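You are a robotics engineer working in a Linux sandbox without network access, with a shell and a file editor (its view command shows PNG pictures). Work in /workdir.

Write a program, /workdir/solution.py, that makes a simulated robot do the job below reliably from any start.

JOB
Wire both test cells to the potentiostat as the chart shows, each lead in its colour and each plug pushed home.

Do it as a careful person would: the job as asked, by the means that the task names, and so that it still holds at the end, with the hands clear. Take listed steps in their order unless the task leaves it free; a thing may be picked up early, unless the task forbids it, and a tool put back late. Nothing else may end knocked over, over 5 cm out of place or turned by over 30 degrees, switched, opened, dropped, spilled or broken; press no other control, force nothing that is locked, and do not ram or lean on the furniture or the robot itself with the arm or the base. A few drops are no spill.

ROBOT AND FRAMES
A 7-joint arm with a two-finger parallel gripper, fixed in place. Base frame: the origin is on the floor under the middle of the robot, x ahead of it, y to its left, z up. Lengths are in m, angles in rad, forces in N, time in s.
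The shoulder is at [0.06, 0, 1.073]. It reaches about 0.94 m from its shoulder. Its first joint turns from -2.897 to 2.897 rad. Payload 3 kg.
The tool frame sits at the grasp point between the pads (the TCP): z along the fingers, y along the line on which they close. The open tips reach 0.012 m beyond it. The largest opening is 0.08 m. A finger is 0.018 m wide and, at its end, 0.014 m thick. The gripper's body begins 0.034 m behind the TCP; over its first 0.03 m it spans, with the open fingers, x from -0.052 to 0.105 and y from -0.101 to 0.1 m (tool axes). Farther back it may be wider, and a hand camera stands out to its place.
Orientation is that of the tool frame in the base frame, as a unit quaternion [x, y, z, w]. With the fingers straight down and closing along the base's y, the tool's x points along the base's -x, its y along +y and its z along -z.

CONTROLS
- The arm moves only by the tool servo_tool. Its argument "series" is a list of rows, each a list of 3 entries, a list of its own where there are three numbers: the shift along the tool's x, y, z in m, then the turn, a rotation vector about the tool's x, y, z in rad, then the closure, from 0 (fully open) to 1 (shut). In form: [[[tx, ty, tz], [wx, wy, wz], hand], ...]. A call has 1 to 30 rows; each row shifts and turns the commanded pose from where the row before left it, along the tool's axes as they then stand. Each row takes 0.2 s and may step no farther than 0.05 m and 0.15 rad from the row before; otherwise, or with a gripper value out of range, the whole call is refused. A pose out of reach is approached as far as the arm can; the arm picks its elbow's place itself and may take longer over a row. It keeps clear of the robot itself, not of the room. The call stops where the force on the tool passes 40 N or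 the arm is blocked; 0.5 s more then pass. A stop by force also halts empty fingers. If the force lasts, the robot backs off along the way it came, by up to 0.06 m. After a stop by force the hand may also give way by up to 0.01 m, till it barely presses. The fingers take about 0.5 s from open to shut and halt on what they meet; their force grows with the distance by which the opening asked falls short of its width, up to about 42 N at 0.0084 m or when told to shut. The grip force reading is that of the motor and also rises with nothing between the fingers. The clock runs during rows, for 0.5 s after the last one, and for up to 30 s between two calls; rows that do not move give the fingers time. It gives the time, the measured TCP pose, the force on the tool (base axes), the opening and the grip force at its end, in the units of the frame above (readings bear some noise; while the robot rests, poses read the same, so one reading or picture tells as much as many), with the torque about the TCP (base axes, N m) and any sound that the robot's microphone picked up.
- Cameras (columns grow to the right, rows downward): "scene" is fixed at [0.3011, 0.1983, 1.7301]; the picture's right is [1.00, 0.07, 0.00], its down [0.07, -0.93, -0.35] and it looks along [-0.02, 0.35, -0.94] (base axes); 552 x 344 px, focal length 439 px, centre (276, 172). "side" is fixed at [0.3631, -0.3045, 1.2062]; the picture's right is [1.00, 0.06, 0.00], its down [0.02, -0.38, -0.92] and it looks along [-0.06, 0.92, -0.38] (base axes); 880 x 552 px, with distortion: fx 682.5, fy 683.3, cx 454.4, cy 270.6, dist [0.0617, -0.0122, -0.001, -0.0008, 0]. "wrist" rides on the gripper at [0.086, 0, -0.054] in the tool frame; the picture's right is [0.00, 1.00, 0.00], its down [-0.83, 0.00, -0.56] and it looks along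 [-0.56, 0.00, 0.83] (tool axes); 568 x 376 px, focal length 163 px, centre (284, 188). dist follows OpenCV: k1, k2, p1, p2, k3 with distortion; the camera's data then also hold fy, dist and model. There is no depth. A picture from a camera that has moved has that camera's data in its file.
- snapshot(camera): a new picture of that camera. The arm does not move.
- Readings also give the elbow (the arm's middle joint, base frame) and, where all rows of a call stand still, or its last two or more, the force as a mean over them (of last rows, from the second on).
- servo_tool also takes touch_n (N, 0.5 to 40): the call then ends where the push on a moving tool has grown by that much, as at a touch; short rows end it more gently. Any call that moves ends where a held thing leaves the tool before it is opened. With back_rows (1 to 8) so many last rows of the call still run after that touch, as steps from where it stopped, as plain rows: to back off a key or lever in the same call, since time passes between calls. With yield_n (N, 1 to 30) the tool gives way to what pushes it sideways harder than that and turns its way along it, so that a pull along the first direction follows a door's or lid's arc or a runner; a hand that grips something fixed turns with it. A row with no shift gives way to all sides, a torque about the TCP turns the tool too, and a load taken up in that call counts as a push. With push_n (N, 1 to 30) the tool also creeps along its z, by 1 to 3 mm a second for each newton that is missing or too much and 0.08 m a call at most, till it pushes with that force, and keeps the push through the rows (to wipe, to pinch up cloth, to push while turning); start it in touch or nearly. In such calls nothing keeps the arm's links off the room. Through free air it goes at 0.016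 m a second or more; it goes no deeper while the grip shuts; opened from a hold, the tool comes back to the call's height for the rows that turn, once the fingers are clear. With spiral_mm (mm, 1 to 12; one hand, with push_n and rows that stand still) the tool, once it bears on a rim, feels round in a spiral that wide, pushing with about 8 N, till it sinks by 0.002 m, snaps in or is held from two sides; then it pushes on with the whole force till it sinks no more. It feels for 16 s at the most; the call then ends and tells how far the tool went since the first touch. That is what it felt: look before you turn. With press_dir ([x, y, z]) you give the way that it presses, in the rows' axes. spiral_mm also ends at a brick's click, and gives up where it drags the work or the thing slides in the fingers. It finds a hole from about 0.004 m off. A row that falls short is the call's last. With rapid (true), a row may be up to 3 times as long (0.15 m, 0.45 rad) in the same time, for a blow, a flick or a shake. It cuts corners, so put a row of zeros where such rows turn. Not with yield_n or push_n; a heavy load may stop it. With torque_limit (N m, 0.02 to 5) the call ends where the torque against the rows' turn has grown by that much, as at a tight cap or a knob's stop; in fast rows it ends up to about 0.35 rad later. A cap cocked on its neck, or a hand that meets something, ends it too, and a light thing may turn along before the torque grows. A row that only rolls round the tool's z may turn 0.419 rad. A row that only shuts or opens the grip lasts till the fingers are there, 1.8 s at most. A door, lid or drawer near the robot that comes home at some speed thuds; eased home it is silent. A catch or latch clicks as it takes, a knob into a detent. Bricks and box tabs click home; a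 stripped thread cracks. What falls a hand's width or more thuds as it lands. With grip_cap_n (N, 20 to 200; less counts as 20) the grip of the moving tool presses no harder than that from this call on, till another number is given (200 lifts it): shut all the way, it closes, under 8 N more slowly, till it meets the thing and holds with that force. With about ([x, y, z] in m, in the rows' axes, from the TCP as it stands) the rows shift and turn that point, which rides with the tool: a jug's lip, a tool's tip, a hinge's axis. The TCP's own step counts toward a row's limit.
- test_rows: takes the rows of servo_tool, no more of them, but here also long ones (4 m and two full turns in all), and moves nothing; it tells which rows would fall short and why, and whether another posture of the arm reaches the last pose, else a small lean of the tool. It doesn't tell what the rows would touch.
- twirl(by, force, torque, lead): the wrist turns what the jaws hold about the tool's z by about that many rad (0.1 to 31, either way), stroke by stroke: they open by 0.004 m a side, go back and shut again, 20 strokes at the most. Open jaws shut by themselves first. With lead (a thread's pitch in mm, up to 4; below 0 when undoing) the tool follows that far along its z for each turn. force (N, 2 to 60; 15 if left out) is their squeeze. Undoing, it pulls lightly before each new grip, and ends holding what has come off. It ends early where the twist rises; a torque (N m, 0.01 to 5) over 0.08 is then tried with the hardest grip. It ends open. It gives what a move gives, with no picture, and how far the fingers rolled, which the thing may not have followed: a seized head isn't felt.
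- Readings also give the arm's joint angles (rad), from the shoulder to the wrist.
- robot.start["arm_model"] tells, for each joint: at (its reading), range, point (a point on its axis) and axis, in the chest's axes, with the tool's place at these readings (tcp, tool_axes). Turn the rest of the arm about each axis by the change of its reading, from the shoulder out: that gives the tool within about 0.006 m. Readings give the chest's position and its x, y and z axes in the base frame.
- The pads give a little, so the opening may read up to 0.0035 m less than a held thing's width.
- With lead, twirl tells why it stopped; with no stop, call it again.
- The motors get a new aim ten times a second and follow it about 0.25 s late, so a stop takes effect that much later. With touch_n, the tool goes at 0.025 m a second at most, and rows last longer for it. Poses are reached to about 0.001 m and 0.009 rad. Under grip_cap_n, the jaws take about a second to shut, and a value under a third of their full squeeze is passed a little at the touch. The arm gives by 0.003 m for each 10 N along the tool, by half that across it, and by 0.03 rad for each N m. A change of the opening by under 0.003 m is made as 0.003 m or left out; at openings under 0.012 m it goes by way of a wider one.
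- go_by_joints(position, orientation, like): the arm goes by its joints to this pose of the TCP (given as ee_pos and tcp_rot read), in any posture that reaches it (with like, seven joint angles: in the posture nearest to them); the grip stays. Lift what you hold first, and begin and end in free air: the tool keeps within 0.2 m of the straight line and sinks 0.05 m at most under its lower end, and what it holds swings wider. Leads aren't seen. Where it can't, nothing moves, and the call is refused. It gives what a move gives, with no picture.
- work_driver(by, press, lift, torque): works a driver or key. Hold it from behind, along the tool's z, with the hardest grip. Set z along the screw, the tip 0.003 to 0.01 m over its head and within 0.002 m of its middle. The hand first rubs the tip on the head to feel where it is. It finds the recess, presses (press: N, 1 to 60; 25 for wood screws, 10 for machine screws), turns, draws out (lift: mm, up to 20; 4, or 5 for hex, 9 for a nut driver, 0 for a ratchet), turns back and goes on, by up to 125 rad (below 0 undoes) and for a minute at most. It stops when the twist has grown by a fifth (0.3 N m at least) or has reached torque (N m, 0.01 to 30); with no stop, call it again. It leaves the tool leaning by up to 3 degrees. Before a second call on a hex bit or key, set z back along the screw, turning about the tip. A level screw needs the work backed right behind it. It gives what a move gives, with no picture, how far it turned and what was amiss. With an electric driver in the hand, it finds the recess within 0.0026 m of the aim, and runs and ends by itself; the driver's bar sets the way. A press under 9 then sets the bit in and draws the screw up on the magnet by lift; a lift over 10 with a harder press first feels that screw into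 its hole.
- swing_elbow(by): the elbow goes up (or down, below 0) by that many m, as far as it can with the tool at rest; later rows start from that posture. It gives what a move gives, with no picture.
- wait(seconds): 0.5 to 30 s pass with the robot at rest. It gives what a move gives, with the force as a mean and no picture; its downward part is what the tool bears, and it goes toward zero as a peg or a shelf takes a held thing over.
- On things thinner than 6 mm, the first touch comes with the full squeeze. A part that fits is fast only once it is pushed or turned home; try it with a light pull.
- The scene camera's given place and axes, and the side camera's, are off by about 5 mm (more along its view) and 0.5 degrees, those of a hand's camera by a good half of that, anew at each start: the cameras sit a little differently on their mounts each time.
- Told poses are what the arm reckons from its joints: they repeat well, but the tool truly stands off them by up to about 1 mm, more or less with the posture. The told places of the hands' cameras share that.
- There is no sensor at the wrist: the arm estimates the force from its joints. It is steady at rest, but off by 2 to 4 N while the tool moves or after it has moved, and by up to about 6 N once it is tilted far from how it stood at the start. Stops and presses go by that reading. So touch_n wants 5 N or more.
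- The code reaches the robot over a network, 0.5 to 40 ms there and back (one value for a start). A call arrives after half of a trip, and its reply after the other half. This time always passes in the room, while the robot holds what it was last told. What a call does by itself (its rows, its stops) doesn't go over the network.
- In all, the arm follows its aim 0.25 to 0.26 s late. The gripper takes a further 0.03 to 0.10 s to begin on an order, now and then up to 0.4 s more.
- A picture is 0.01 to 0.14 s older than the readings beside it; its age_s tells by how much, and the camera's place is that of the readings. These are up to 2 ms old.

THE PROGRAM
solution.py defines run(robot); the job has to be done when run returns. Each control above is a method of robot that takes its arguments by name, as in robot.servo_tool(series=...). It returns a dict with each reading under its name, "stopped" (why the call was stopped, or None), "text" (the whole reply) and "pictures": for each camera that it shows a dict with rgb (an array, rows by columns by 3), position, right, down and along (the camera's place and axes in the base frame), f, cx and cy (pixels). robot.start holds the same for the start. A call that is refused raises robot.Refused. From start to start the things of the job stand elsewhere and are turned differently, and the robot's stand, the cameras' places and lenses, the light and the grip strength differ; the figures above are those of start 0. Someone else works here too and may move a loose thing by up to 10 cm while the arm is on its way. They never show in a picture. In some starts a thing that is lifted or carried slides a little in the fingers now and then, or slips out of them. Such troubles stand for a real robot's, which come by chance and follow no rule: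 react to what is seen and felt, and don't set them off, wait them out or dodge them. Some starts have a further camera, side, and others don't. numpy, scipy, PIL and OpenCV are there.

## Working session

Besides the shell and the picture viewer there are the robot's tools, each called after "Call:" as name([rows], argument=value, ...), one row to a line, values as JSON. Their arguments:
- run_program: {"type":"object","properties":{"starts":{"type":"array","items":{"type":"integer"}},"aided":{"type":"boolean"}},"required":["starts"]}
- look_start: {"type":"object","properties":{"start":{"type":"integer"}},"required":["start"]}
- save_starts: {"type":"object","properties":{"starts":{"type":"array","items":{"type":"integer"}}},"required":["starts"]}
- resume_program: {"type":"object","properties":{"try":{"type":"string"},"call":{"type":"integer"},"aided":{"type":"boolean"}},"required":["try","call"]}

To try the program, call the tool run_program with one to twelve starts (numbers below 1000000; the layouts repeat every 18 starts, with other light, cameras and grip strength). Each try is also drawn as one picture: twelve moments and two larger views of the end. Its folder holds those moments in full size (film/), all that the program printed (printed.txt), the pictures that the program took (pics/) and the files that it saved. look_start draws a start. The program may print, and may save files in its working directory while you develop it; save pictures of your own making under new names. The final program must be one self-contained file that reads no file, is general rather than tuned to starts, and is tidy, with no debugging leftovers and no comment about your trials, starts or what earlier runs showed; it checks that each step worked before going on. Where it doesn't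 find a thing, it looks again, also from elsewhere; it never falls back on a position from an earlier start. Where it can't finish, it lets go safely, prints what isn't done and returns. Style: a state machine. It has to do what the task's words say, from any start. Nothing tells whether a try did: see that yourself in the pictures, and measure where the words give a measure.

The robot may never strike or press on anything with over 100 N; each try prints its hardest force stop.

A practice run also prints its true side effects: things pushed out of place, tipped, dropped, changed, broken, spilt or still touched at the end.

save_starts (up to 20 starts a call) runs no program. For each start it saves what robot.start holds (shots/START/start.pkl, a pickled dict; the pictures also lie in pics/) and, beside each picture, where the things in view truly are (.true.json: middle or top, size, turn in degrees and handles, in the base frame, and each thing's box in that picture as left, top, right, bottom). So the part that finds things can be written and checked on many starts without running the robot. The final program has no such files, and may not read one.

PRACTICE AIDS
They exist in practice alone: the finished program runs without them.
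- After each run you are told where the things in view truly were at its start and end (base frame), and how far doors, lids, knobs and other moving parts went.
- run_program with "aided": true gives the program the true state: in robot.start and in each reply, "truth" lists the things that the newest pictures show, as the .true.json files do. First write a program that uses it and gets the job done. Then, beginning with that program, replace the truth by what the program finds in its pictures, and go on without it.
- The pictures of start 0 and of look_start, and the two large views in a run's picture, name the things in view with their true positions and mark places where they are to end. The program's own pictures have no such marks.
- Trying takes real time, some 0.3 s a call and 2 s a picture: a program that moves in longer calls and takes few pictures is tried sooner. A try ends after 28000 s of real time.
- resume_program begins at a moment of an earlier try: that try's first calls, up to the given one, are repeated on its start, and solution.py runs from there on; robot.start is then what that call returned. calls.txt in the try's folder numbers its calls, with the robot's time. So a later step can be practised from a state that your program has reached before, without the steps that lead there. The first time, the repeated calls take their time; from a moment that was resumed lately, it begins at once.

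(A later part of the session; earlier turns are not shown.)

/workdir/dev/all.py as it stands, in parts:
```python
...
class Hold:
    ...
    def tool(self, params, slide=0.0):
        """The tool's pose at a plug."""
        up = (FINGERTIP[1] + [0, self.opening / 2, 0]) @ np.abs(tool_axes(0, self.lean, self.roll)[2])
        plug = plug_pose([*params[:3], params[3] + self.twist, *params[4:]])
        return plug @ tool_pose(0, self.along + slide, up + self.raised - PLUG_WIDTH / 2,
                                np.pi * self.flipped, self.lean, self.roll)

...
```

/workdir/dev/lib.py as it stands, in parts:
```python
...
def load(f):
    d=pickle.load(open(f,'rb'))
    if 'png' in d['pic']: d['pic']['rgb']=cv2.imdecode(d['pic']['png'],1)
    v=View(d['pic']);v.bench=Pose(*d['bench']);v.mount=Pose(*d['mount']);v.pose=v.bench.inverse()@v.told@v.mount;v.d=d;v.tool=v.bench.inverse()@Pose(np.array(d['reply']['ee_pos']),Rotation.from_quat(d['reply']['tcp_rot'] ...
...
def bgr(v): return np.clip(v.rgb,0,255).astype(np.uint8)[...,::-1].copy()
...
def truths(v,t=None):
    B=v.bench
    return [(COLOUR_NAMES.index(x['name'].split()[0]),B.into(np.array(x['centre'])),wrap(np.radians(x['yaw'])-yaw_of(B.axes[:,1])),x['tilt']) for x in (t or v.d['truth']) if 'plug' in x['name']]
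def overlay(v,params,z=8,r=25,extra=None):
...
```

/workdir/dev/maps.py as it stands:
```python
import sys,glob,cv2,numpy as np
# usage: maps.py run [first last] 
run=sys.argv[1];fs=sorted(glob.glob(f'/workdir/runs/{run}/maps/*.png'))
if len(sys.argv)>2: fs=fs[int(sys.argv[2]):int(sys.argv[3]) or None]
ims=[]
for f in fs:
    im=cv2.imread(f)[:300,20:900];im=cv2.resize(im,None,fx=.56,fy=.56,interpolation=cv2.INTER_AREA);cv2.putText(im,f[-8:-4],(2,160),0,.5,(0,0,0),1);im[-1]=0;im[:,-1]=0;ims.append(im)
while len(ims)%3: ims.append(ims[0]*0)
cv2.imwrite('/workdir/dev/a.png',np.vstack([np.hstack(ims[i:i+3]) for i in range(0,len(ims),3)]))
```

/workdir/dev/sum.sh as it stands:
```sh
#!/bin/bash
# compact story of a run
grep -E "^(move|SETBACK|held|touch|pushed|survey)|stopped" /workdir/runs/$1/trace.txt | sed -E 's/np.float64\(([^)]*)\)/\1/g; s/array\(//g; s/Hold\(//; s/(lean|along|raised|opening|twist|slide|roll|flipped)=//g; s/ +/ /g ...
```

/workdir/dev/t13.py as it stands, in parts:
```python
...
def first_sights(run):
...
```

```bash
cd /workdir; dev/sum.sh 010_start2 170 | head -150; cd dev; python maps.py 010_start2 0 27
```

```text
survey [30] real 48
move ([-0.2785, -0.0729, 0.008 , 0.1601, 0. , 0. ]), None, 2.7922, 0.25, -0.003, 0.0015, 0.03, 0, 0.0, 0, False), [-0.2185, -0.06 , 0.008 , 0.2 
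survey [54] real 99
move ([ 0.1881, -0.1697, 0.008 , -0.317 , 0. , -0. ]), None, 5.6264, 0.25, -0.003, 0.0015, 0.034, -0.2, -0.05, 0, False), [ 0.1481, -0.2 , 0.008 , 0. 
survey [79] real 175
move ([ 0.1792, -0.0427, 0.008 , 0.3386, 0. , -0. ]), 'red socket 9', 2.1097, 0.35, -0.011, 0.0015, 0.03, 0, 0.0, 0.0, False), [ 0.12 , -0.015 , 0.0451, 0. 
held ([ 0.0013, 0.0032, -0.001 , -0.0108, 0.0407, 0.0048]), 0.8640)
 [92] t151.8 p[0.4935, 0.4865, 0.7886] F[-0.6, -2.1, -0.9] gap0.0148 {'touch_n': 8} stopped in row 14
touch [ 0.0004 -0.0028 -0.0006]
pushed (True, [ 0.0003, 0.003 , -0.0007]))
survey [118] real 303
move ([ 0.2345, -0.0506, 0.008 , -0.4032, 0. , -0. ]), 'red socket 11', 2.0600, 0.25, -0.011, 0.0015, 0.03, 0, 0.0, 0.0, False), [ 0.2653, -0.0148, 0.0449, 0. 
held ([ 0.0011, -0.0004, -0.0004, -0.0018, 0.0173, -0.0014]), 0.7567)
 [131] t210.2 p[0.5916, 0.3791, 0.7872] F[0.0, -0.1, 0.3] gap0.0148 {'touch_n': 8} stopped in row 7
touch [ 0.0001 -0.0131 -0.0004]
 [132] t214.2 p[0.6013, 0.389, 0.7878] F[-1.8, -2.2, 1.7] [-6.34, -5.09, 1.77] gap0.0148 snap {'push_n': 20, 'spiral_mm': 4} stopped in row 6: it sank and bears again, or
pushed (True, [-0. , 0.0007, 0. ]))
survey [157] real 420
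move ([-0.113 , -0.0844, 0.008 , 0.345 , 0. , -0. ]), None, 2.4795, 0.25, -0.003, 0.0015, 0.03, 0, 0.0, 0, False), [-0.173, -0.06 , 0.008, 0. 
survey [191] real 511
move ([-0.1798, -0.1344, 0.008 , -0.1628, 0. , 0. ]), None, 5.4210, 0.25, -0.026, 0.0015, 0.034, 0.2, 0.0, 0, False), [-0.1598, -0.2 , 0.008 , 0. 
survey [225] real 612
move ([-0.1945, -0.1201, 0.008 , -0.462 , 0. , 0. ]), 'green socket 2', 1.7249, 0.25, -0.011, 0.0045, 0.03, 0, 0.0, 0.0, False), [-0.2651, -0.0148, 0.045 , 0. 
held ([ 0.001 , 0.0002, -0.0006, 0.0014, 0.0945, 0.0022]), 0.8362)
 [238] t370.9 p[0.2218, 0.7597, 0.7918] F[-0.1, -0.6, 0.3] gap0.0145 {'touch_n': 8} stopped in row 12
touch [-0.0001 -0.0053 0.0001]
pushed (True, [-0.0002, 0.0016, -0.0003]))
survey [264] real 736
move ([-0.156 , -0.1921, 0.008 , -0.3478, 0. , -0. ]), 'green socket 4', 1.3841, 0.25, -0.007, 0.0015, 0.03, 0, 0.0, 0.0, False), [-0.12 , -0.015 , 0.0451, 0. 
held ([ 0.0025, 0.0161, -0.0014, -0.1246, -0.082 , -0.0036]), 0.5578)
 [277] t431.4 p[0.3108, 0.6406, 0.7862] F[-1.4, -0.5, 0.2] gap0.0151 {'touch_n': 8} stopped in row 9
touch [ 0.0004 -0.0128 -0.0004]
 [278] t445.2 p[0.3344, 0.6657, 0.7836] F[0.3, 0.6, 0.4] [-5.52, -5.72, -1.1] gap0.0151 {'push_n': 20, 'spiral_mm': 4} stopped in row 6: it sank and bears again, or is he
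pushed (False, [-0.004 , 0.0215, -0.0061]))
held ([ 0.0001, -0.002 , 0.0026, 0.016 , -0.0451, -0.0159]), 0.4148)
touch [0. 0. 0.0002]
pushed (False, [-0.0024, 0.0213, -0.0039]))
held ([ 0.0002, -0.0057, 0.004 , 0.0474, 0.2367, 0.004 ]), 0.4912)
touch [ 0.0003 -0.0004 -0.0004]
pushed (False, [-0.0017, 0.0125, -0.0022]))
SETBACK The plug did not go in.
 [301] t496.2 p[0.3007, 0.6323, 0.7699] F[1.1, -0.1, 3.3] gap0.0151 {'touch_n': 8} stopped in row 20
survey [326] real 1080
move ([-0.0741, -0.0867, 0.008 , 0.0718, 0. , 0. ]), 'blue socket 5', 1.3841, 0.25, -0.007, 0.0015, 0.03, 0, 0.0, 0.0, False), [-0.08 , -0.015 , 0.0451, 0. 
held ([ 0.0011, -0.0024, 0.0012, -0.0067, -0.0117, 0.0103]), 0.7966)
 [339] t551.8 p[0.3549, 0.6311, 0.7865] F[-0.9, 0.0, 1.0] gap0.0148 {'touch_n': 8} stopped in row 11
touch [-0.0001 -0.0076 0.0006]
pushed (True, [ 0.0002, -0.0023, 0.0009]))
survey [365] real 1194
move ([-0.1595, -0.0861, 0.008 , 0.2617, 0. , -0. ]), 'blue socket 1', 2.8066, 0.25, -0.003, 0.0045, 0.03, 0, 0.0, 0.0, False), [-0.3051, -0.0148, 0.045 , 0. 
held ([ 0.0008, -0.0026, 0.0008, 0.0013, 0.0459, -0.0058]), 0.8412)
 [378] t614.0 p[0.1925, 0.7868, 0.7888] F[0.1, 0.9, 1.0] gap0.0148 {'touch_n': 8} stopped in row 6
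touch [-0.0002 -0.017 -0.0005]
 [379] t618.1 p[0.2032, 0.7977, 0.7905] F[-1.7, -0.7, 0.4] [-5.45, -7.11, 2.11] gap0.0148 snap {'push_n': 20, 'spiral_mm': 4} stopped in row 6: it sank and bears again, o
pushed (True, [-0.0003, -0.002 , 0.0012]))
survey [404] real 1330
move ([-0.171 , -0.0731, 0.0111, 1.0589, 0.1274, 0. ]), None, 10.8562, 0.25, -0.026, 0.0015, 0.034, -0.2, 0.0, -0.2, False), [-0.171, -0.1 , 0.008, 0. 
SETBACK The fingers did not shut on the plug alone.
survey [437] real 1402
move ([-0.1702, -0.0662, 0.0103, 0.9909, 0.1743, 0. ]), None, 12.5039, 0.25, -0.003, 0.0015, 0.04, -0.4, 0.0, -0.2, False), [-0.1702, -0.1 , 0.008 , 0. 
SETBACK A plug had to be drawn clear first.
survey [471] real 1486
move ([-0.1841, -0.1037, 0.008 , 0.8119, 0. , 0. ]), 'green socket 4', 2.3486, 0.25, -0.003, 0.0015, 0.03, 0, 0.0, 0.0, False), [-0.12 , -0.015 , 0.0451, 0. 
held ([ 0.0009, -0.0017, 0.0005, 0.004 , -0.0374, 0.0436]), 0.8235)
 [484] t766.2 p[0.3262, 0.6591, 0.7861] F[2.1, 1.5, 0.2] gap0.0148 {'touch_n': 8} stopped in row 10
touch [-0.0001 -0.0112 -0.0005]
 [485] t771.2 p[0.333, 0.6663, 0.7873] F[-0.9, -1.6, 0.6] [-6.14, -6.46, 0.77] gap0.0148 snap {'push_n': 20, 'spiral_mm': 4} stopped in row 6: it sank and bears again, or
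pushed (True, [-0.0003, -0.0015, 0.0007]))
survey [510] real 1629
move ([ 0.0868, -0.0975, 0.008 , -0.4415, 0. , 0. ]), 'blue socket 12', 2.5600, 0.25, -0.007, 0.0015, 0.023, 0, 0.0, 0.0, False), [ 0.3053, -0.0148, 0.0449, 0. 
held ([ 0.001 , -0.0047, 0.0017, -0.0135, -0.0086, -0.0029]), 0.7899)
 [523] t833.7 p[0.6283, 0.3595, 0.7861] F[-1.0, -0.8, 0.8] gap0.0148 {'touch_n': 8} stopped in row 10
touch [-0.0001 -0.0091 0.0008]
pushed (True, [ 0.0003, -0.0032, 0.0007]))
survey [549] real 1776
move ([ 0.0764, -0.0782, 0.008 , 1.0158, 0. , 0. ]), None, 14.1204, 0.42, -0.014, 0.0015, 0.04, -0.4, 0.0, -0.2, False), [ 0.1764, -0.08 , 0.008 , 0. 
SETBACK The fingers did not shut on the plug alone.
survey [582] real 1866
move ([ 0.0765, -0.0723, 0.008 , 1.0298, 0. , 0. ]), None, 17.5013, 0.25, -0.026, 0.0015, 0.04, -0.4, 0.0, 0.2, False), [ 0.1765, -0.08 , 0.008 , 0. 
SETBACK A plug had to be drawn clear first.
survey [616] real 1985
move ([ 0.1586, -0.0746, 0.008 , 0.6964, 0. , -0. ]), 'blue socket 8', 11.2959, 0.25, -0.007, 0.0045, 0.03, 0, 0.0, 0.0, False), [ 0.08 , -0.015 , 0.0451, 0. 
held ([ 0.0011, -0.0007, 0.0005, -0.0033, 0.0084, -0.003 ]), 0.8495)
 [629] t990.0 p[0.4617, 0.5112, 0.7899] F[-1.0, -0.5, 0.1] gap0.0148 {'touch_n': 8} stopped in row 7
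touch [ 0.0002 -0.0154 0.0002]
 [630] t994.3 p[0.4721, 0.5216, 0.791] F[-1.8, -2.5, 1.7] [-6.79, -5.87, 2.4] gap0.0148 snap {'push_n': 20, 'spiral_mm': 4} stopped in row 6: it sank and bears again, or 
pushed (True, [ 0.0002, -0.001 , 0.0012]))
survey [655] real 2130
move ([-0.2262, -0.085 , 0.008 , -0.279 , 0. , 0. ]), 'red socket 3', 2.0226, 0.35, -0.003, 0.0015, 0.03, 0, 0.0, 0.0, False), [-0.2251, -0.0148, 0.045 , 0. 
held ([ 0.0011, -0.0012, 0.0002, -0.0039, -0.0432, 0.0307]), 0.8)
 [668] t1050.5 p[0.2547, 0.7361, 0.7872] F[1.1, -0.1, -0.1] gap0.0148 {'touch_n': 8} stopped in row 12
touch [ 0.0001 -0.0068 -0.0001]
pushed (True, [-0. , -0.0013, -0.0002]))
survey [694] real 2243
move ([-0.3373, -0.0722, 0.008 , 0.4872, 0. , -0. ]), 'red socket 6', 5.0979, 0.35, -0.011, 0.0015, 0.034, -0.2, 0.0, 0.0, False), [-0.04 , -0.015 , 0.0451, 0. 
held ([ 0.0013, 0.0029, -0.0007, -0.0095, 0.0345, 0.004 ]), 0.7809)
 [707] t1121.2 p[0.3742, 0.5937, 0.788] F[-1.0, -1.1, -0.5] gap0.0148 {'touch_n': 8} stopped in row 9
touch [ 0.0001 -0.0114 -0.0008]
 [708] t1124.4 p[0.382, 0.6013, 0.789] F[-2.1, -1.5, -0.1] [-6.33, -7.08, 2.13] gap0.0148 {'push_n': 20, 'spiral_mm': 4} stopped in row 6: it sank and bears again, or is 
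pushed (True, [ 0.0003, 0.0034, -0.0005]))
survey [734] real 2422
move ([ 0.1677, -0.1889, 0.008 , -0.0654, 0. , -0. ]), None, 1.9319, 0.25, -0.003, 0.0015, 0.023, 0, 0.0, 0, False), [ 0.1477, -0.2 , 0.008 , 0. 
SETBACK A plug had to be drawn clear first.
survey [768] real 2493
move ([ 0.148 , -0.1992, 0.008 , 0.0489, 0. , 0. ]), None, 0.0795, 0.25, -0.003, 0.0015, 0.03, 0, 0.0, 0, False), [ 0.148, -0.2 , 0.008, 0. 
SETBACK A plug had to be drawn clear first.
survey [802] real 2565
move ([ 0.1486, -0.2002, 0.008 , 0.0303, 0. , 0. ]), None, 0.0639, 0.25, -0.003, 0.0015, 0.03, 0, 0.0, 0, False), [ 0.1486, -0.2 , 0.008 , 0. 
SETBACK A plug had to be drawn clear first.
survey [836] real 2634
move ([ 0.1495, -0.1985, 0.008 , 0.0167, 0. , 0. ]), None, 0.0967, 0.25, -0.003, 0.0015, 0.03, 0, 0.0, 0, False), [ 0.1495, -0.2 , 0.008 , 0. 
SETBACK A plug had to be drawn clear first.
survey [870] real 2704
move ([ 0.1505, -0.2 , 0.008 , 0.0448, 0. , 0. ]), None, 0.0612, 0.25, -0.003, 0.0015, 0.03, 0, 0.0, 0, False), [ 0.1505, -0.2 , 0.008 , 0. 
SETBACK A plug had to be drawn clear first.
survey [904] real 2781
move ([ 0.1504, -0.2 , 0.008 , 0.0359, 0. , 0. ]), None, 0.0606, 0.25, -0.003, 0.0015, 0.03, 0, 0.0, 0, False), [ 0.1504, -0.2 , 0.008 , 0. 
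SETBACK A plug had to be drawn clear first.
survey [938] real 2857
move ([ 0.1514, -0.2002, 0.008 , 0.0231, 0. , 0. ]), None, 0.0642, 0.25, -0.003, 0.0015, 0.03, 0, 0.0, 0, False), [ 0.1514, -0.2 , 0.008 , 0. 
SETBACK A plug had to be drawn clear first.
survey [972] real 2932
move ([ 0.1522, -0.1997, 0.008 , 0.0218, 0. , 0. ]), None, 0.0671, 0.25, -0.003, 0.0015, 0.03, 0, 0.0, 0, False), [ 0.1522, -0.2 , 0.008 , 0. 
SETBACK A plug had to be drawn clear first.
survey [1006] real 3006
move ([ 0.1528, -0.1993, 0.008 , 0.0089, 0. , 0. ]), None, 0.0767, 0.25, -0.003, 0.0015, 0.03, 0, 0.0, 0, False), [ 0.1528, -0.2 , 0.008 , 0. 
SETBACK A plug had to be drawn clear first.
survey [1040] real 3079
move ([ 0.1535, -0.2003, 0.008 , 0.0152, 0. , 0. ]), None, 0.0680, 0.25, -0.003, 0.0015, 0.03, 0, 0.0, 0, False), [ 0.1535, -0.2 , 0.008 , 0. 
SETBACK A plug had to be drawn clear first.
survey [1074] real 3159
move ([ 0.1549, -0.1993, 0.008 , 0.0039, 0. , 0. ]), None, 0.0783, 0.25, -0.003, 0.0015, 0.03, 0, 0.0, 0, False), [ 0.1549, -0.2 , 0.008 , 0. 
SETBACK A plug had to be drawn clear first.
```

View /workdir/dev/a.png

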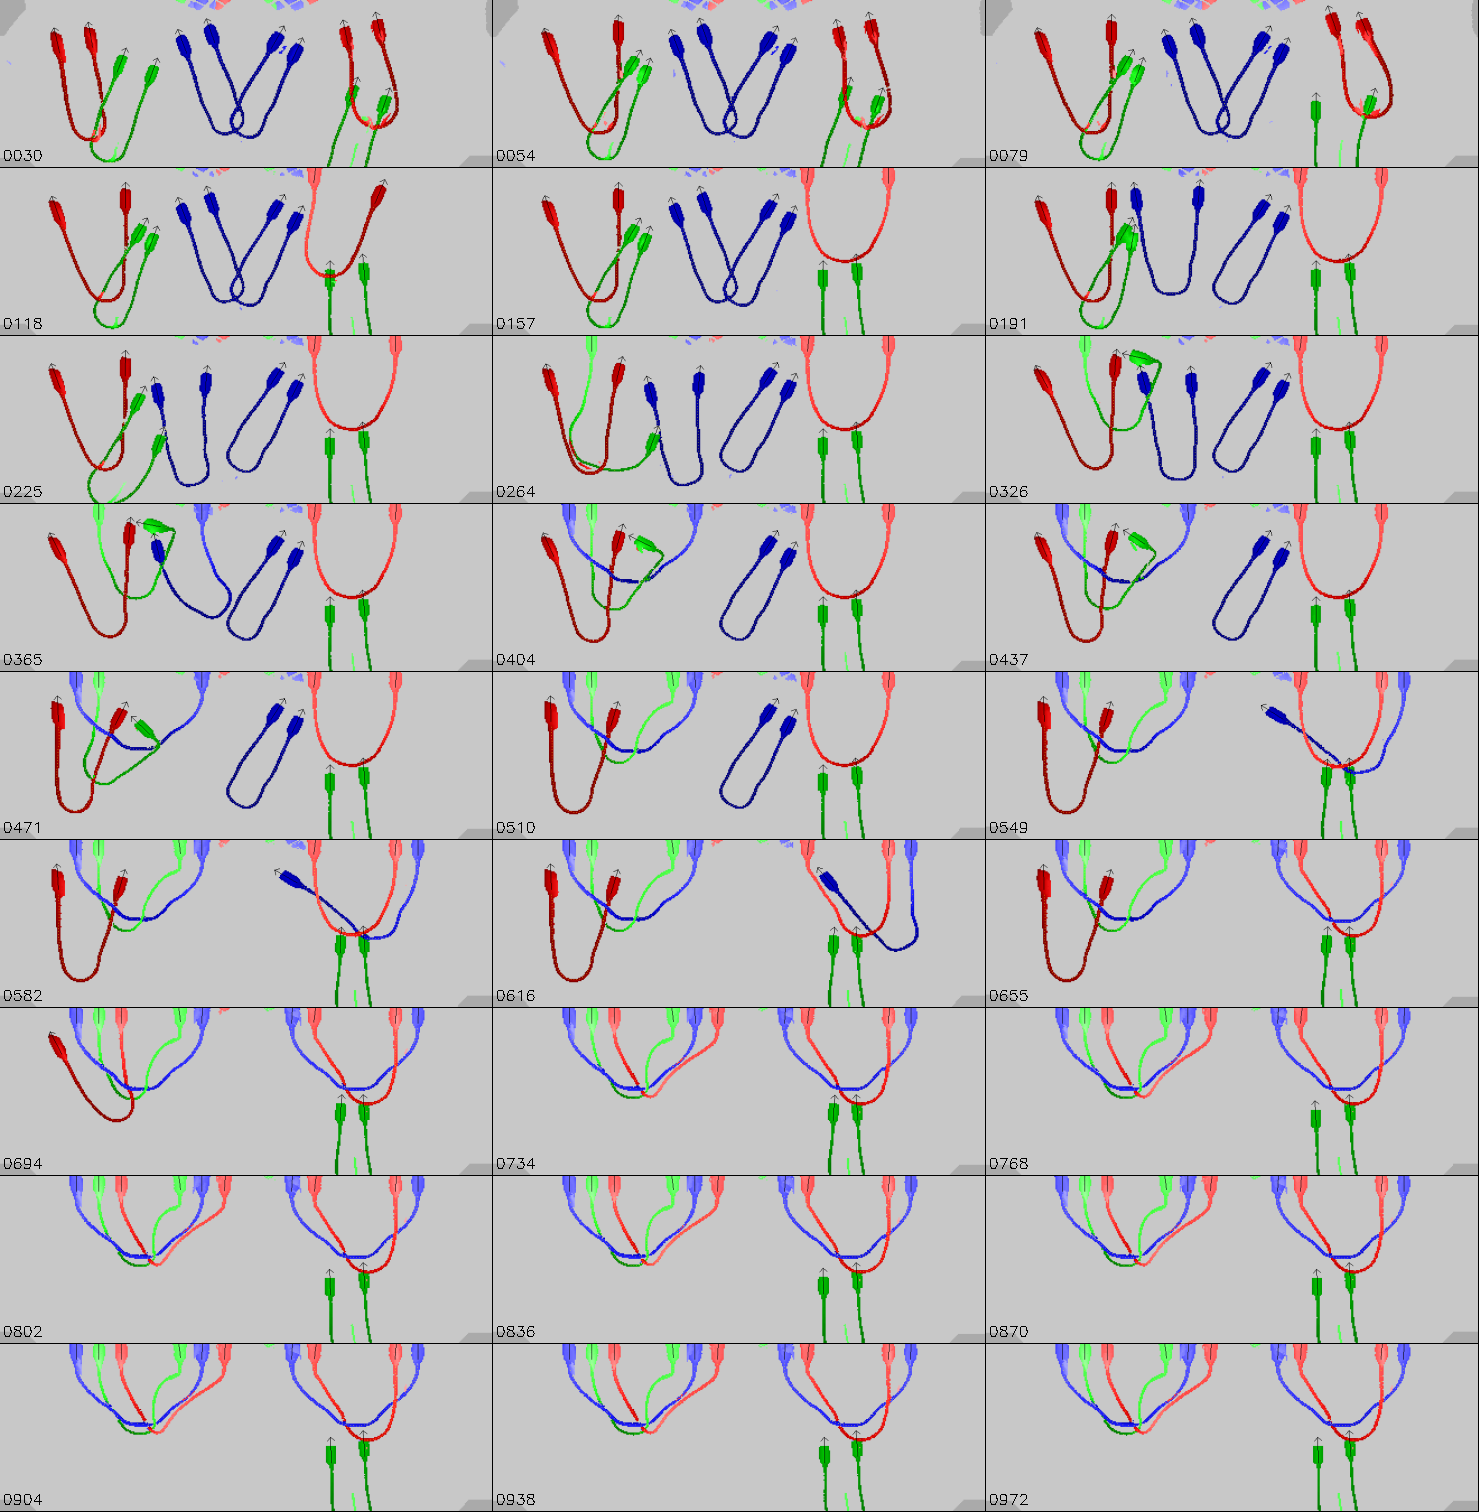

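```bash
cd /workdir && cat dev/t13.py; grep -E "^pairs \(1" runs/010_start2/trace.txt | cut -c1-200 | head -20; sed -n '/survey \[264\]/,/survey \[326\]/p' runs/010_start2/trace.txt | grep -vE "cand|pairs" | cut -c1-220 | head -90
```

```text
from lib import *
import re
# first sights: fit vs truth
def first_sights(run):
  T=open(f'/workdir/runs/{run}/trace.txt').read()
  for m in re.finditer(r'move \(array\(\[(.*?)\]\), \'(\w+).*?(Hold\(.*?False\)).*?STATE (sight\n  \[(\d+)\] look\nheld \(array\(\[(.*?)\]\)|survey)',T,re.S):
    if not m[5]: continue
    v=load(f'/workdir/runs/{run}/looks/{int(m[5]):04d}.pkl');c=COLOUR_NAMES.index(m[2]);hold=eval(m[3])
    E=v.tool@hold.shut().tool(np.zeros(6)).inverse()
    tr=[t for t in truths(v) if np.linalg.norm(t[1]-E.at)<.02]
    v.pose=E.inverse()@v.pose
    true=tr and (E.into(tr[0][1])*1e3-[0,3,0],np.radians(tr[0][3]-90)+np.arcsin(E.axes[2,1]))
    yield m[5],v,c,hold,np.array(eval(m[6])),true
if __name__=='__main__':
  ims=[]
  for run in sys.argv[1:]:
    for n,v,c,hold,old,true in first_sights(run):
      if abs(old[4])>.04 or (true and abs(true[1])>.04):
        print(run,n,hold.lean,hold.along,(old*[1e3,1e3,1e3,1,1,1]).round(2),'true',true and (true[0].round(1),round(-true[1],2)))
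        im=overlay(v,old,z=4,r=36);cv2.putText(im,f'{run[-1:]} {n} {old[4]:.2f}',(2,14),0,.5,(0,255,255),1);ims.append(im)
  while len(ims)%5: ims.append(ims[0]*0)
  cv2.imwrite('a.png',np.vstack([np.hstack(ims[i:i+5]) for i in range(0,len(ims),5)]))
pairs (1, [(143.5, [7.5, 14.1], [68, 66]), (2162.8, [18121.5, 11757.1], [7, 82]), (2203.1, [13308.6, 17410.8], [7, 55])])
pairs (1, [(146.5, [14.5, 7.7], [67, 67]), (2117.6, [14912.3, 12649.9], [56, 80]), (2122.7, [12484.0, 12871.1], [56, 76])])
pairs (1, [(1175.7, [1120.4, 8.0], [7, 67]), (2150.4, [13527.9, 17597.2], [7, 80]), (2236.4, [11337.9, 20421.2], [7, 7])])
pairs (1, [(970.3, [808.3, 8.9], [7, 67]), (2133.8, [18385.2, 10903.0], [7, 81]), (2139.9, [15873.8, 11223.6], [7, 76])])
pairs (1, [(967.0, [806.3, 8.9], [7, 67]), (2213.3, [15879.3, 13547.1], [7, 7]), (2213.3, [18392.8, 11360.9], [7, 7])])
pairs (1, [(995.5, [833.5, 8.7], [7, 67]), (2216.0, [11652.3, 18437.4], [7, 7]), (2216.0, [13571.2, 16247.9], [7, 7])])
pairs (1, [(971.7, [809.6, 8.3], [7, 68]), (2218.8, [14377.8, 13476.1], [7, 7]), (2218.8, [18348.1, 9889.1], [7, 7])])
pairs (1, [(991.7, [8.6, 835.0], [67, 7]), (2132.8, [8513.7, 14337.6], [81, 7]), (2132.8, [12699.6, 9852.9], [81, 7])])
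pairs (1, [(1001.3, [10.8, 834.2], [65, 7]), (2180.4, [14569.5, 12231.6], [48, 7]), (2180.9, [10337.8, 16061.6], [48, 7])])
pairs (1, [(999.4, [11.4, 834.8], [65, 7]), (2174.9, [14386.7, 12343.1], [50, 7]), (2175.5, [10156.3, 16102.9], [50, 7])])
pairs (1, [(970.8, [12.4, 808.6], [66, 7]), (2154.7, [12936.1, 9732.8], [66, 11]), (2157.5, [9202.6, 15139.4], [66, 7])])
pairs (1, [(974.2, [11.0, 809.3], [66, 7]), (2158.1, [13718.0, 9937.6], [64, 10]), (2160.8, [9763.9, 15311.3], [64, 7])])
pairs (1, [(969.8, [11.7, 806.9], [65, 7]), (2154.9, [14358.5, 11213.1], [68, 7]), (2154.9, [10247.8, 15469.3], [68, 7])])
pairs (1, [(970.1, [12.2, 809.3], [64, 7]), (2136.1, [12774.9, 10387.0], [81, 7]), (2136.1, [9814.2, 13772.5], [81, 7])])
pairs (1, [(857.2, [11.4, 700.0], [65, 7]), (2134.2, [10171.4, 13740.6], [82, 7]), (2134.2, [12687.6, 10976.0], [82, 7])])
pairs (1, [(864.4, [11.0, 705.6], [65, 7]), (2136.5, [10075.6, 13804.6], [82, 7]), (2136.5, [12604.6, 11027.6], [82, 7])])
pairs (1, [(865.1, [11.0, 705.4], [65, 7]), (2137.2, [10095.5, 13777.8], [82, 7]), (2137.2, [12620.6, 11002.0], [82, 7])])
pairs (1, [(864.0, [12.3, 700.6], [64, 7]), (2141.2, [10040.3, 13761.5], [81, 7]), (2141.2, [12561.5, 10992.0], [81, 7])])
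pairs (1, [(862.5, [10.6, 700.1], [65, 7]), (2140.8, [10221.8, 13788.9], [81, 7]), (2140.8, [12757.8, 11008.2], [81, 7])])
pairs (1, [(867.0, [12.4, 703.6], [65, 7]), (2139.7, [10229.5, 13773.3], [81, 7]), (2139.7, [12737.2, 11003.6], [81, 7])])
survey [264] real 736
  plug 0 [ 0.2656 -0.0153  0.045  -0.0125 -0.011   0.0532] 0.88 red socket 11
  plug 0 [ 0.1214 -0.0156  0.0462 -0.086   0.0611  0.0712] 0.61 red socket 9
  plug 0 [-0.3384 -0.0823  0.0077  0.277  -0.0432 -0.0017] 0.89 None
  plug 0 [-0.217  -0.0689  0.007  -0.2584 -0.0541 -0.0001] 0.75 None
  plug 1 [-0.2649 -0.0155  0.0456 -0.0041 -0.0226  0.136 ] 0.84 green socket 2
  plug 1 [ 0.1485 -0.1993  0.0081 -0.0067 -0.004   0.0013] 0.88 None
  plug 1 [ 0.2094 -0.1877  0.0079  0.0736 -0.0134 -0.0009] 0.87 None
  plug 1 [-0.1563 -0.1927  0.0079 -0.3506  0.0182 -0.0035] 0.81 None
  plug 2 [-0.1592 -0.1049  0.0078  0.243  -0.0072 -0.0003] 0.9 None
  plug 2 [-0.0733 -0.0865  0.0075 -0.082  -0.0272 -0.0001] 0.89 None
  plug 2 [ 0.051  -0.0764  0.0077 -0.5765  0.0087 -0.0022] 0.88 None
  plug 2 [ 0.0868 -0.0978  0.0076 -0.4429 -0.0113  0.0007] 0.88 None
STATE check
STATE choose
harm -10
task (array([-0.1563, -0.1927,  0.0079, -0.3506,  0.0182, -0.0035]), 'green socket 4', (np.float64(1.58), Hold(lean=0.25, along=-0.007, raised=0.0015, opening=0.03, twist=0, slide=0.0, roll=0.0, flipped=False), array([-0
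STATE make_room
STATE inspect
  [265] t405.4 p[0.2376, 0.557, 0.8456] F[-0.1, 0.4, -0.3] [-0.47, 0.45, -0.28] gap0.08   
  [266] look
  [267] t407.0 p[0.1741, 0.6202, 0.8456] F[0.3, 0.0, 0.0] [0.11, 0.34, 0.07] gap0.08   
  [268] look
refresh (array([ 0.0003,  0.0006, -0.0005,  0.0028, -0.0261,  0.0002]), np.float64(0.83))
task (array([-0.156 , -0.1921,  0.008 , -0.3478,  0.    , -0.    ]), 'green socket 4', (np.float64(1.38), Hold(lean=0.25, along=-0.007, raised=0.0015, opening=0.03, twist=0, slide=0.0, roll=0.0, flipped=False), array([-0
test every row is in reach
move (array([-0.156 , -0.1921,  0.008 , -0.3478,  0.    , -0.    ]), 'green socket 4', np.float64(1.3841402143840869), Hold(lean=0.25, along=-0.007, raised=0.0015, opening=0.03, twist=0, slide=0.0, roll=0.0, flipped=Fals
STATE take
  [269] t409.2 p[0.1788, 0.5648, 0.8052] F[-0.4, -0.2, 0.8] [-0.1, 0.35, 0.24] gap0.0499   
  [270] look
refresh (array([-0.0006, -0.0013,  0.0015, -0.0122, -0.0404,  0.0001]), np.float64(0.92))
refresh (array([ 0.0005,  0.0012, -0.0016,  0.0063,  0.0405, -0.0001]), np.float64(0.79))
  [271] t410.4 p[0.1794, 0.5644, 0.7955] F[0.7, 0.6, 0.4] [0.9, 0.59, 0.3] gap0.0299   
  [272] t414.6 p[0.1786, 0.5649, 0.7513] F[0.4, -0.3, 1.1] [0.49, -0.17, 1.09] gap0.0299  {'touch_n': 7} 
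  [273] t415.5 p[0.1786, 0.565, 0.7512] F[0.8, 0.2, 0.8] [0.76, 0.15, 0.97] gap0.0151   
STATE carry
  [274] t424.9 p[0.2714, 0.6585, 0.8228] F[0.4, -0.6, 0.6] [0.43, -0.4, 0.54] gap0.0151  {'touch_n': 12} 
STATE sight
  [275] look
held (array([ 0.0025,  0.0161, -0.0014, -0.1246, -0.082 , -0.0036]), np.float64(0.5578947368421052))
STATE insert
  [276] t429.1 p[0.3022, 0.6326, 0.7866] F[-0.4, 1.4, 0.0] [-0.32, 1.38, -0.07] gap0.0151  {'touch_n': 8} 
  [277] t431.4 p[0.3108, 0.6406, 0.7862] F[-1.4, -0.5, 0.2]  gap0.0151  {'touch_n': 8} stopped in row 9: the force on the tool changed by as much as was asked; the commanded pos
touch [ 0.0004 -0.0128 -0.0004]
  [278] t445.2 p[0.3344, 0.6657, 0.7836] F[0.3, 0.6, 0.4] [-5.52, -5.72, -1.1] gap0.0151  {'push_n': 20, 'spiral_mm': 4} stopped in row 6: it sank and bears again, or is held from two sides; the commanded pose i
  [279] t446.9 p[0.3338, 0.6661, 0.7821] F[-12.0, -17.8, 4.4] [-12.14, -18.83, 4.61] gap0.0151  {'push_n': 24, 'about': [-0.04174968842220357, -0.005334323424390688, 0.02160371610885734]} 
  [280] t448.6 p[0.3329, 0.6671, 0.7782] F[-15.4, -19.6, 5.4] [-15.42, -19.86, 5.95] gap0.0151  {'push_n': 24, 'about': [-0.04174968842220357, -0.005334323424390688, 0.02160371610885734]} 
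  [281] t450.4 p[0.3321, 0.6685, 0.7821] F[-19.2, -15.7, -5.5] [-19.77, -16.95, -5.74] gap0.0151  {'push_n': 24, 'about': [-0.04174968842220357, -0.005334323424390688, 0.02160371610885734]} 
pushed (False, array([-0.004 ,  0.0215, -0.0061]))
  [282] t453.3 p[0.313, 0.6349, 0.7933] F[1.5, 1.1, -0.1] [1.43, 1.01, -0.07] gap0.0151   
  [283] t454.8 p[0.2598, 0.6461, 0.8213] F[-0.4, -0.2, 0.6] [-0.56, -0.08, 0.37] gap0.0151   
STATE sight
  [284] look
held (array([ 0.0001, -0.002 ,  0.0026,  0.016 , -0.0451, -0.0159]), np.float64(0.4148936170212766))
STATE insert
  [285] t459.1 p[0.3038, 0.6348, 0.7824] F[-0.2, -0.4, 0.9] [-0.21, -0.26, 0.8] gap0.0151  {'touch_n': 8} 
  [286] t462.4 p[0.3206, 0.6516, 0.7832] F[-0.6, 0.8, 1.5] [-0.62, 0.77, 1.42] gap0.0151  {'touch_n': 8} 
touch [0.     0.     0.0002]
  [287] t464.1 p[0.3344, 0.6668, 0.7827] F[-14.1, -19.7, 5.1] [-6.21, -8.41, 3.03] gap0.0151  {'push_n': 24, 'about': [-0.04038113146062884, -0.004796933905695532, 0.01942298978365603]} 
  [288] t465.9 p[0.3339, 0.6678, 0.7782] F[-14.1, -18.7, 5.6] [-14.44, -19.4, 6.57] gap0.0151  {'push_n': 24, 'about': [-0.04038113146062884, -0.004796933905695532, 0.01942298978365603]} 
  [289] t467.6 p[0.3342, 0.6688, 0.7815] F[-17.4, -16.9, -5.6] [-16.64, -16.79, -5.72] gap0.0151  {'push_n': 24, 'about': [-0.04038113146062884, -0.004796933905695532, 0.01942298978365603]} 
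pushed (False, array([-0.0024,  0.0213, -0.0039]))
  [290] t470.5 p[0.3122, 0.6394, 0.7885] F[0.7, 0.0, 0.1] [0.8, 0.06, 0.12] gap0.0151   
  [291] t472.0 p[0.2607, 0.6477, 0.8182] F[-0.6, 0.2, 0.8] [-0.64, 0.18, 0.41] gap0.0151   
STATE sight
  [292] look
held (array([ 0.0002, -0.0057,  0.004 ,  0.0474,  0.2367,  0.004 ]), np.float64(0.49122807017543857))
STATE insert
  [293] t476.4 p[0.3074, 0.6392, 0.7828] F[0.4, 0.2, 0.7] [0.45, 0.2, 0.54] gap0.0151  {'touch_n': 8} 
  [294] t480.0 p[0.3241, 0.656, 0.7823] F[-0.7, 0.0, 0.6] [-0.72, 0.07, 0.63] gap0.0151  {'touch_n': 8} 
touch [ 0.0003 -0.0004 -0.0004]
  [295] t481.7 p[0.334, 0.6678, 0.7807] F[-13.3, -19.7, 2.5] [-7.73, -10.88, 2.07] gap0.0151  {'push_n': 24, 'about': [-0.038015761598370446, -0.003170169154363025, 0.008370016587798573]} 
  [296] t483.4 p[0.3346, 0.6687, 0.7786] F[-14.5, -20.5, 5.6] [-14.48, -20.51, 5.97] gap0.0151  {'push_n': 24, 'about': [-0.038015761598370446, -0.003170169154363025, 0.008370016587798573]} 
  [297] t485.1 p[0.3317, 0.6672, 0.7821] F[-17.2, -18.0, -1.8] [-18.26, -19.24, -2.13] gap0.0151  {'push_n': 24, 'about': [-0.038015761598370446, -0.003170169154363025, 0.008370016587798573]} 
pushed (False, array([-0.0017,  0.0125, -0.0022]))
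  [298] t487.6 p[0.3156, 0.6437, 0.7889] F[-0.2, 0.0, -0.6] [-0.08, 0.09, -0.37] gap0.0151   
  [299] t489.1 p[0.2635, 0.6522, 0.8171] F[0.1, 1.6, 0.4] [0.06, 1.33, 0.2] gap0.0151   
SETBACK The plug did not go in.
STATE put_down
  [300] t491.8 p[0.2995, 0.63, 0.8172] F[0.0, 0.3, 0.1] [0.06, 0.3, -0.04] gap0.0151  {'touch_n': 10} 
  [301] t496.2 p[0.3007, 0.6323, 0.7699] F[1.1, -0.1, 3.3]  gap0.0151  {'touch_n': 8} stopped in row 20: the force on the tool changed by as much as was asked; the commanded po
  [302] t497.4 p[0.2996, 0.6312, 0.7706] F[1.1, -1.1, 1.9] [1.06, -1.04, 1.73] gap0.0151   
  [303] t498.3 p[0.2999, 0.6308, 0.7701] F[0.5, -0.5, 0.7] [0.65, -0.72, 0.91] gap0.0261   
  [304] t502.3 p[0.3, 0.6303, 0.8442] F[0.1, -0.2, -1.1] [0.16, -0.28, -1.09] gap0.0261  {'touch_n': 7} 
STATE survey
  [305] t504.2 p[0.1478, 0.7334, 0.8741] F[0.4, -0.2, 0.3] [-0.19, -0.02, 0.26] gap0.08   
  [306] look
  [307] t505.9 p[0.0858, 0.6561, 0.8844] F[0.1, 0.3, -0.2] [-0.15, -0.26, -0.03] gap0.08   
  [308] look
  [309] t507.8 p[0.234, 0.6771, 0.9346] F[-0.3, -1.1, 1.3] [0.33, -0.95, 1.35] gap0.08   
```

```bash
cd /workdir && dev/sum.sh 010_start8 170 | grep -v "stopped in row" | head -90; cd dev; python maps.py 010_start8 0 15
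```

```text
survey [30] real 48
move ([-0.2058, -0.0822, 0.008 , -0.4209, 0. , 0. ]), 'green socket 2', 0.8600, 0.25, -0.007, 0.0015, 0.03, 0, 0.0, 0.0, False), [-0.2646, -0.0151, 0.045 , 0. 
held ([ 0.0006, -0.0019, 0. , 0.0021, -0.0152, -0.0038]), 0.8205)
touch [-0.0003 -0.0068 0.0008]
pushed (True, [-0.0006, -0.0012, 0.001 ]))
survey [59] real 120
move ([-0.131 , -0.0881, 0.008 , -0.6429, 0. , -0. ]), 'green socket 4', 1.3875, 0.25, -0.007, 0.0015, 0.03, 0, 0.0, 0.0, False), [-0.12 , -0.015 , 0.0449, 0. 
held ([ 0.0011, -0.0018, 0.0001, -0.0003, -0.0397, -0.0046]), 0.8333)
touch [-0.0004 -0.0155 -0.0001]
pushed (True, [ 0.0001, -0.0011, 0.0001]))
survey [89] real 242
move ([ 0.2261, -0.0909, 0.008 , -0.4656, 0. , -0. ]), 'red socket 11', 0.8600, 0.25, -0.007, 0.0015, 0.03, 0, 0.0, 0.0, False), [ 0.2644, -0.0151, 0.0451, 0. 
held ([ 0.0009, -0.0024, -0.0003, -0.0001, -0.0046, -0.003 ]), 0.8907)
touch [ 0.0004 -0.0101 0.0003]
pushed (True, [ 0.0004, -0.0005, 0.0002]))
survey [118] real 341
move ([ 0.1684, -0.0152, 0.008 , -0.0856, 0. , -0. ]), None, 10.0913, 0.25, -0.026, 0.0045, 0.03, 0, 0.0, 0, False), [ 0.1684, -0.06 , 0.008 , 0. 
SETBACK A plug had to be drawn clear first.
survey [142] real 416
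move ([ 0.1589, -0.0528, 0.008 , 0.0529, 0. , -0. ]), 'red socket 9', 2.0696, 0.35, -0.011, 0.0015, 0.03, 0, 0.0, 0.0, False), [ 0.12 , -0.015 , 0.0449, 0. 
held ([ 0.0009, 0.0015, -0.0015, 0.0007, -0.0145, -0.0083]), 0.8252)
touch [ 0. -0.0031 -0.0007]
pushed (True, [-0. , 0.0026, -0.0008]))
survey [171] real 522
move ([-0.0854, -0.1094, 0.008 , -0.2024, 0. , 0. ]), 'blue socket 1', 1.7400, 0.45, -0.007, 0.0015, 0.03, 0, 0.0, 0.0, False), [-0.3046, -0.0151, 0.045 , 0. 
held ([ 0.001 , -0.0017, 0.0009, 0.0014, 0.0295, 0.0038]), 0.7980)
touch [ 0.0001 -0.0103 0.0006]
pushed (True, [-0.0004, -0.0005, 0.0005]))
survey [200] real 651
move ([-0.0741, -0.1283, 0.008 , -1.253 , 0. , -0. ]), 'blue socket 5', 6.0431, 0.35, -0.007, 0.0015, 0.04, 0.4, 0.0, 0.0, False), [-0.08 , -0.015 , 0.0449, 0. , 0. , 0.3
held ([ 0.0007, 0.0046, 0.0002, 0.0073, 0.066 , -0.0023]), 0.7383)
touch [ 0.0003 -0.013 0.0008]
pushed (True, [-0.0002, 0.0015, -0.0001]))
survey [230] real 763
move ([ 0.0368, -0.0949, 0.008 , 0.7893, 0. , 0. ]), None, 2.4620, 0.25, -0.003, 0.0015, 0.03, 0, 0.0, -0.2, False), [ 0.0168, -0.12 , 0.008 , 0. 
survey [254] real 834
move ([ 0.2856, -0.1171, 0.008 , -0.5513, 0. , -0. ]), 'green socket 10', 1.6447, 0.25, -0.007, 0.0015, 0.03, 0, 0.0, 0.0, False), [ 0.2244, -0.0151, 0.0451, 0. 
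held ([ 0.0006, -0.0015, 0.0004, 0.0017, -0.0422, -0.0059]), 0.8771)
touch [-0.0001 -0.0069 -0.0005]
pushed (True, [-0. , -0.0006, -0.0005]))
survey [283] real 937
move ([ 0.3411, -0.1434, 0.008 , -1.0944, 0. , -0. ]), 'green socket 7', 3.5875, 0.25, -0.011, 0.0015, 0.03, 0, 0.02, 0.0, False), [ 0.04 , -0.015 , 0.0449, 0. 
held ([ 0.0008, 0.0015, -0.0005, -0.0051, 0.0242, 0.0108]), 0.8392)
touch [ 0.0002 -0.0037 0. ]
pushed (True, [-0.0001, 0.0024, -0.0005]))
survey [313] real 1075
move ([-0.258 , -0.143 , 0.008 , 1.1702, 0. , 0. ]), 'red socket 3', 5.4416, 0.35, -0.003, 0.0015, 0.023, 0, 0.03, 0.0, False), [-0.2246, -0.0151, 0.045 , 0. 
held ([ 0.0011, 0.0001, 0.0006, -0.0064, -0.0408, -0.0048]), 0.8727)
touch [ 0.0002 -0.0074 -0.0011]
pushed (True, [ 0.0004, -0.0001, 0.0011]))
survey [345] real 1224
move ([-0.3239, -0.1857, 0.008 , 1.2553, 0. , -0. ]), 'red socket 6', 3.6057, 0.35, -0.003, 0.0015, 0.03, 0, 0.01, 0.0, False), [-0.04 , -0.015 , 0.0449, 0. 
held ([ 0.0009, 0.0001, 0.0013, -0.0003, -0.018 , -0.0076]), 0.8421)
touch [ 0.0003 -0.0065 0.0004]
pushed (True, [ 0.0002, -0.0006, 0.0003]))
survey [375] real 1346
move ([ 0.0206, -0.118 , 0.008 , 0.7737, 0. , -0. ]), 'blue socket 8', 3.2129, 0.25, -0.011, 0.0015, 0.03, 0, 0.0, 0.0, False), [ 0.08 , -0.015 , 0.0449, 0. 
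held ([ 0.001 , 0.0005, -0. , -0.0181, 0.012 , 0.0043]), 0.8648)
touch [ 0.0002 -0.0089 -0.0004]
pushed (True, [-0.0001, 0.0004, -0.0003]))
survey [404] real 1470
SETBACK The plug is out of reach.
survey [420] real 1508
SETBACK No plug can be taken as things lie.
survey [432] real 1538
SETBACK No plug can be taken as things lie.
survey [444] real 1568
SETBACK No plug can be taken as things lie.
survey [456] real 1596
SETBACK No plug can be taken as things lie.
survey [468] real 1625
SETBACK No plug can be taken as things lie.
survey [480] real 1649
SETBACK No plug can be taken as things lie.
survey [492] real 1677
SETBACK No plug can be taken as things lie.
survey [504] real 1706
SETBACK No plug can be taken as things lie.
survey [516] real 1735
SETBACK No plug can be taken as things lie.
survey [528] real 1764
SETBACK No plug can be taken as things lie.
```

View /workdir/dev/a.png

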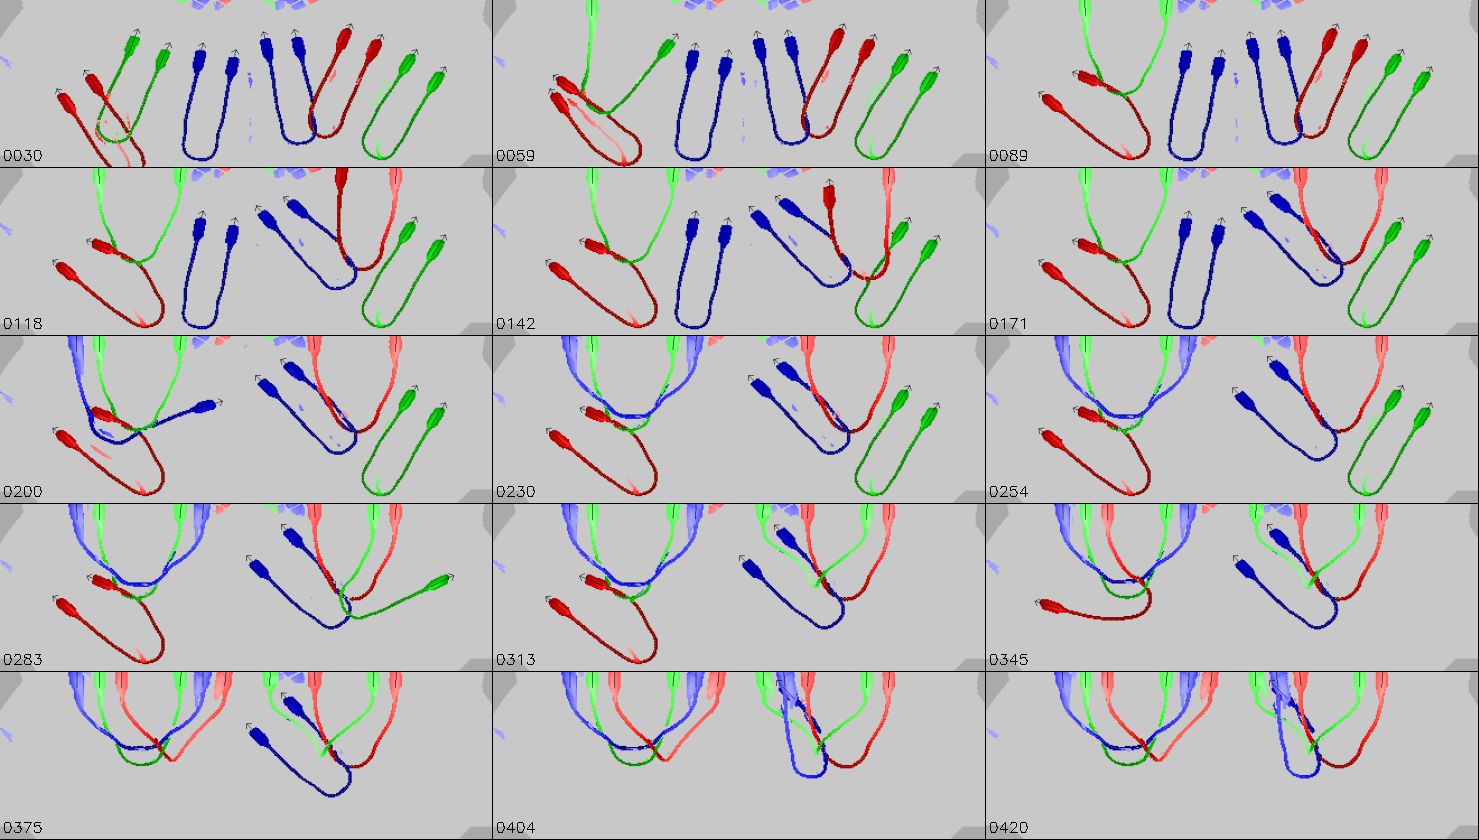

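```bash
cd /workdir/dev && cat > t15.py <<'E'
from t13 import *
ims=[]
for n,v,c,hold,old,true in first_sights('010_start2'):
    if n=='275':
        print(hold,old,true)
        ims.append(overlay(v,old,z=6,r=50));ims.append(overlay(v,np.zeros(6),z=6,r=50))
v=load('/workdir/runs/010_start2/looks/0270.pkl');print([t for t in truths(v) if t[0]==1])
v2=load('/workdir/runs/010_start2/looks/0275.pkl');print([t for t in truths(v2) if t[0]==1],v2.tool.at)
v3=load('/workdir/runs/010_start2/looks/0284.pkl');print([t for t in truths(v3) if t[0]==1],v3.tool.at)
a=np.hstack(ims);b=np.hstack([bgr(v),bgr(v2)]);b=cv2.resize(b,(a.shape[1],b.shape[0]*a.shape[1]//b.shape[1]))
cv2.imwrite('a.png',np.vstack([a,b]))
E
python t15.py
```

```text
Hold(lean=0.25, along=-0.007, raised=0.0015, opening=0.03, twist=0, slide=0.0, roll=0.0, flipped=False) [ 0.0025  0.0161 -0.0014 -0.1246 -0.082  -0.0036] (array([ 2.1355, 14.1147,  1.5424]), np.float64(0.08798920670426008))
[(1, array([-0.2663, -0.0115,  0.0453]), np.float64(-0.0009155960158309107), 90), (1, array([-0.1561, -0.1898,  0.0083]), np.float64(-0.34998144641469686), 91), (1, array([ 0.1472, -0.1964,  0.0083]), np.float64(-0.0009155960158309107), 90), (1, array([ 0.208 , -0.1837,  0.0083]), np.float64(0.06889757406394237), 90)]
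[(1, array([-0.2663, -0.0115,  0.0453]), np.float64(-0.0009155960158309107), 90), (1, array([-0.1574, -0.0427,  0.0823]), np.float64(-0.17544852121526366), 95), (1, array([ 0.1472, -0.1964,  0.0083]), np.float64(-0.0009155960158309107), 90), (1, array([ 0.208 , -0.1837,  0.0083]), np.float64(0.06889757406394237), 90)] [-0.1596 -0.0668  0.0881]
[(1, array([-0.2663, -0.0115,  0.0453]), np.float64(-0.0009155960158309107), 90), (1, array([-0.1603, -0.0752,  0.0963]), np.float64(0.10380415910382901), 178), (1, array([ 0.1472, -0.1964,  0.0083]), np.float64(-0.0009155960158309107), 90), (1, array([ 0.208 , -0.1837,  0.0083]), np.float64(0.06889757406394237), 90)] [-0.1591 -0.0838  0.0866]
```

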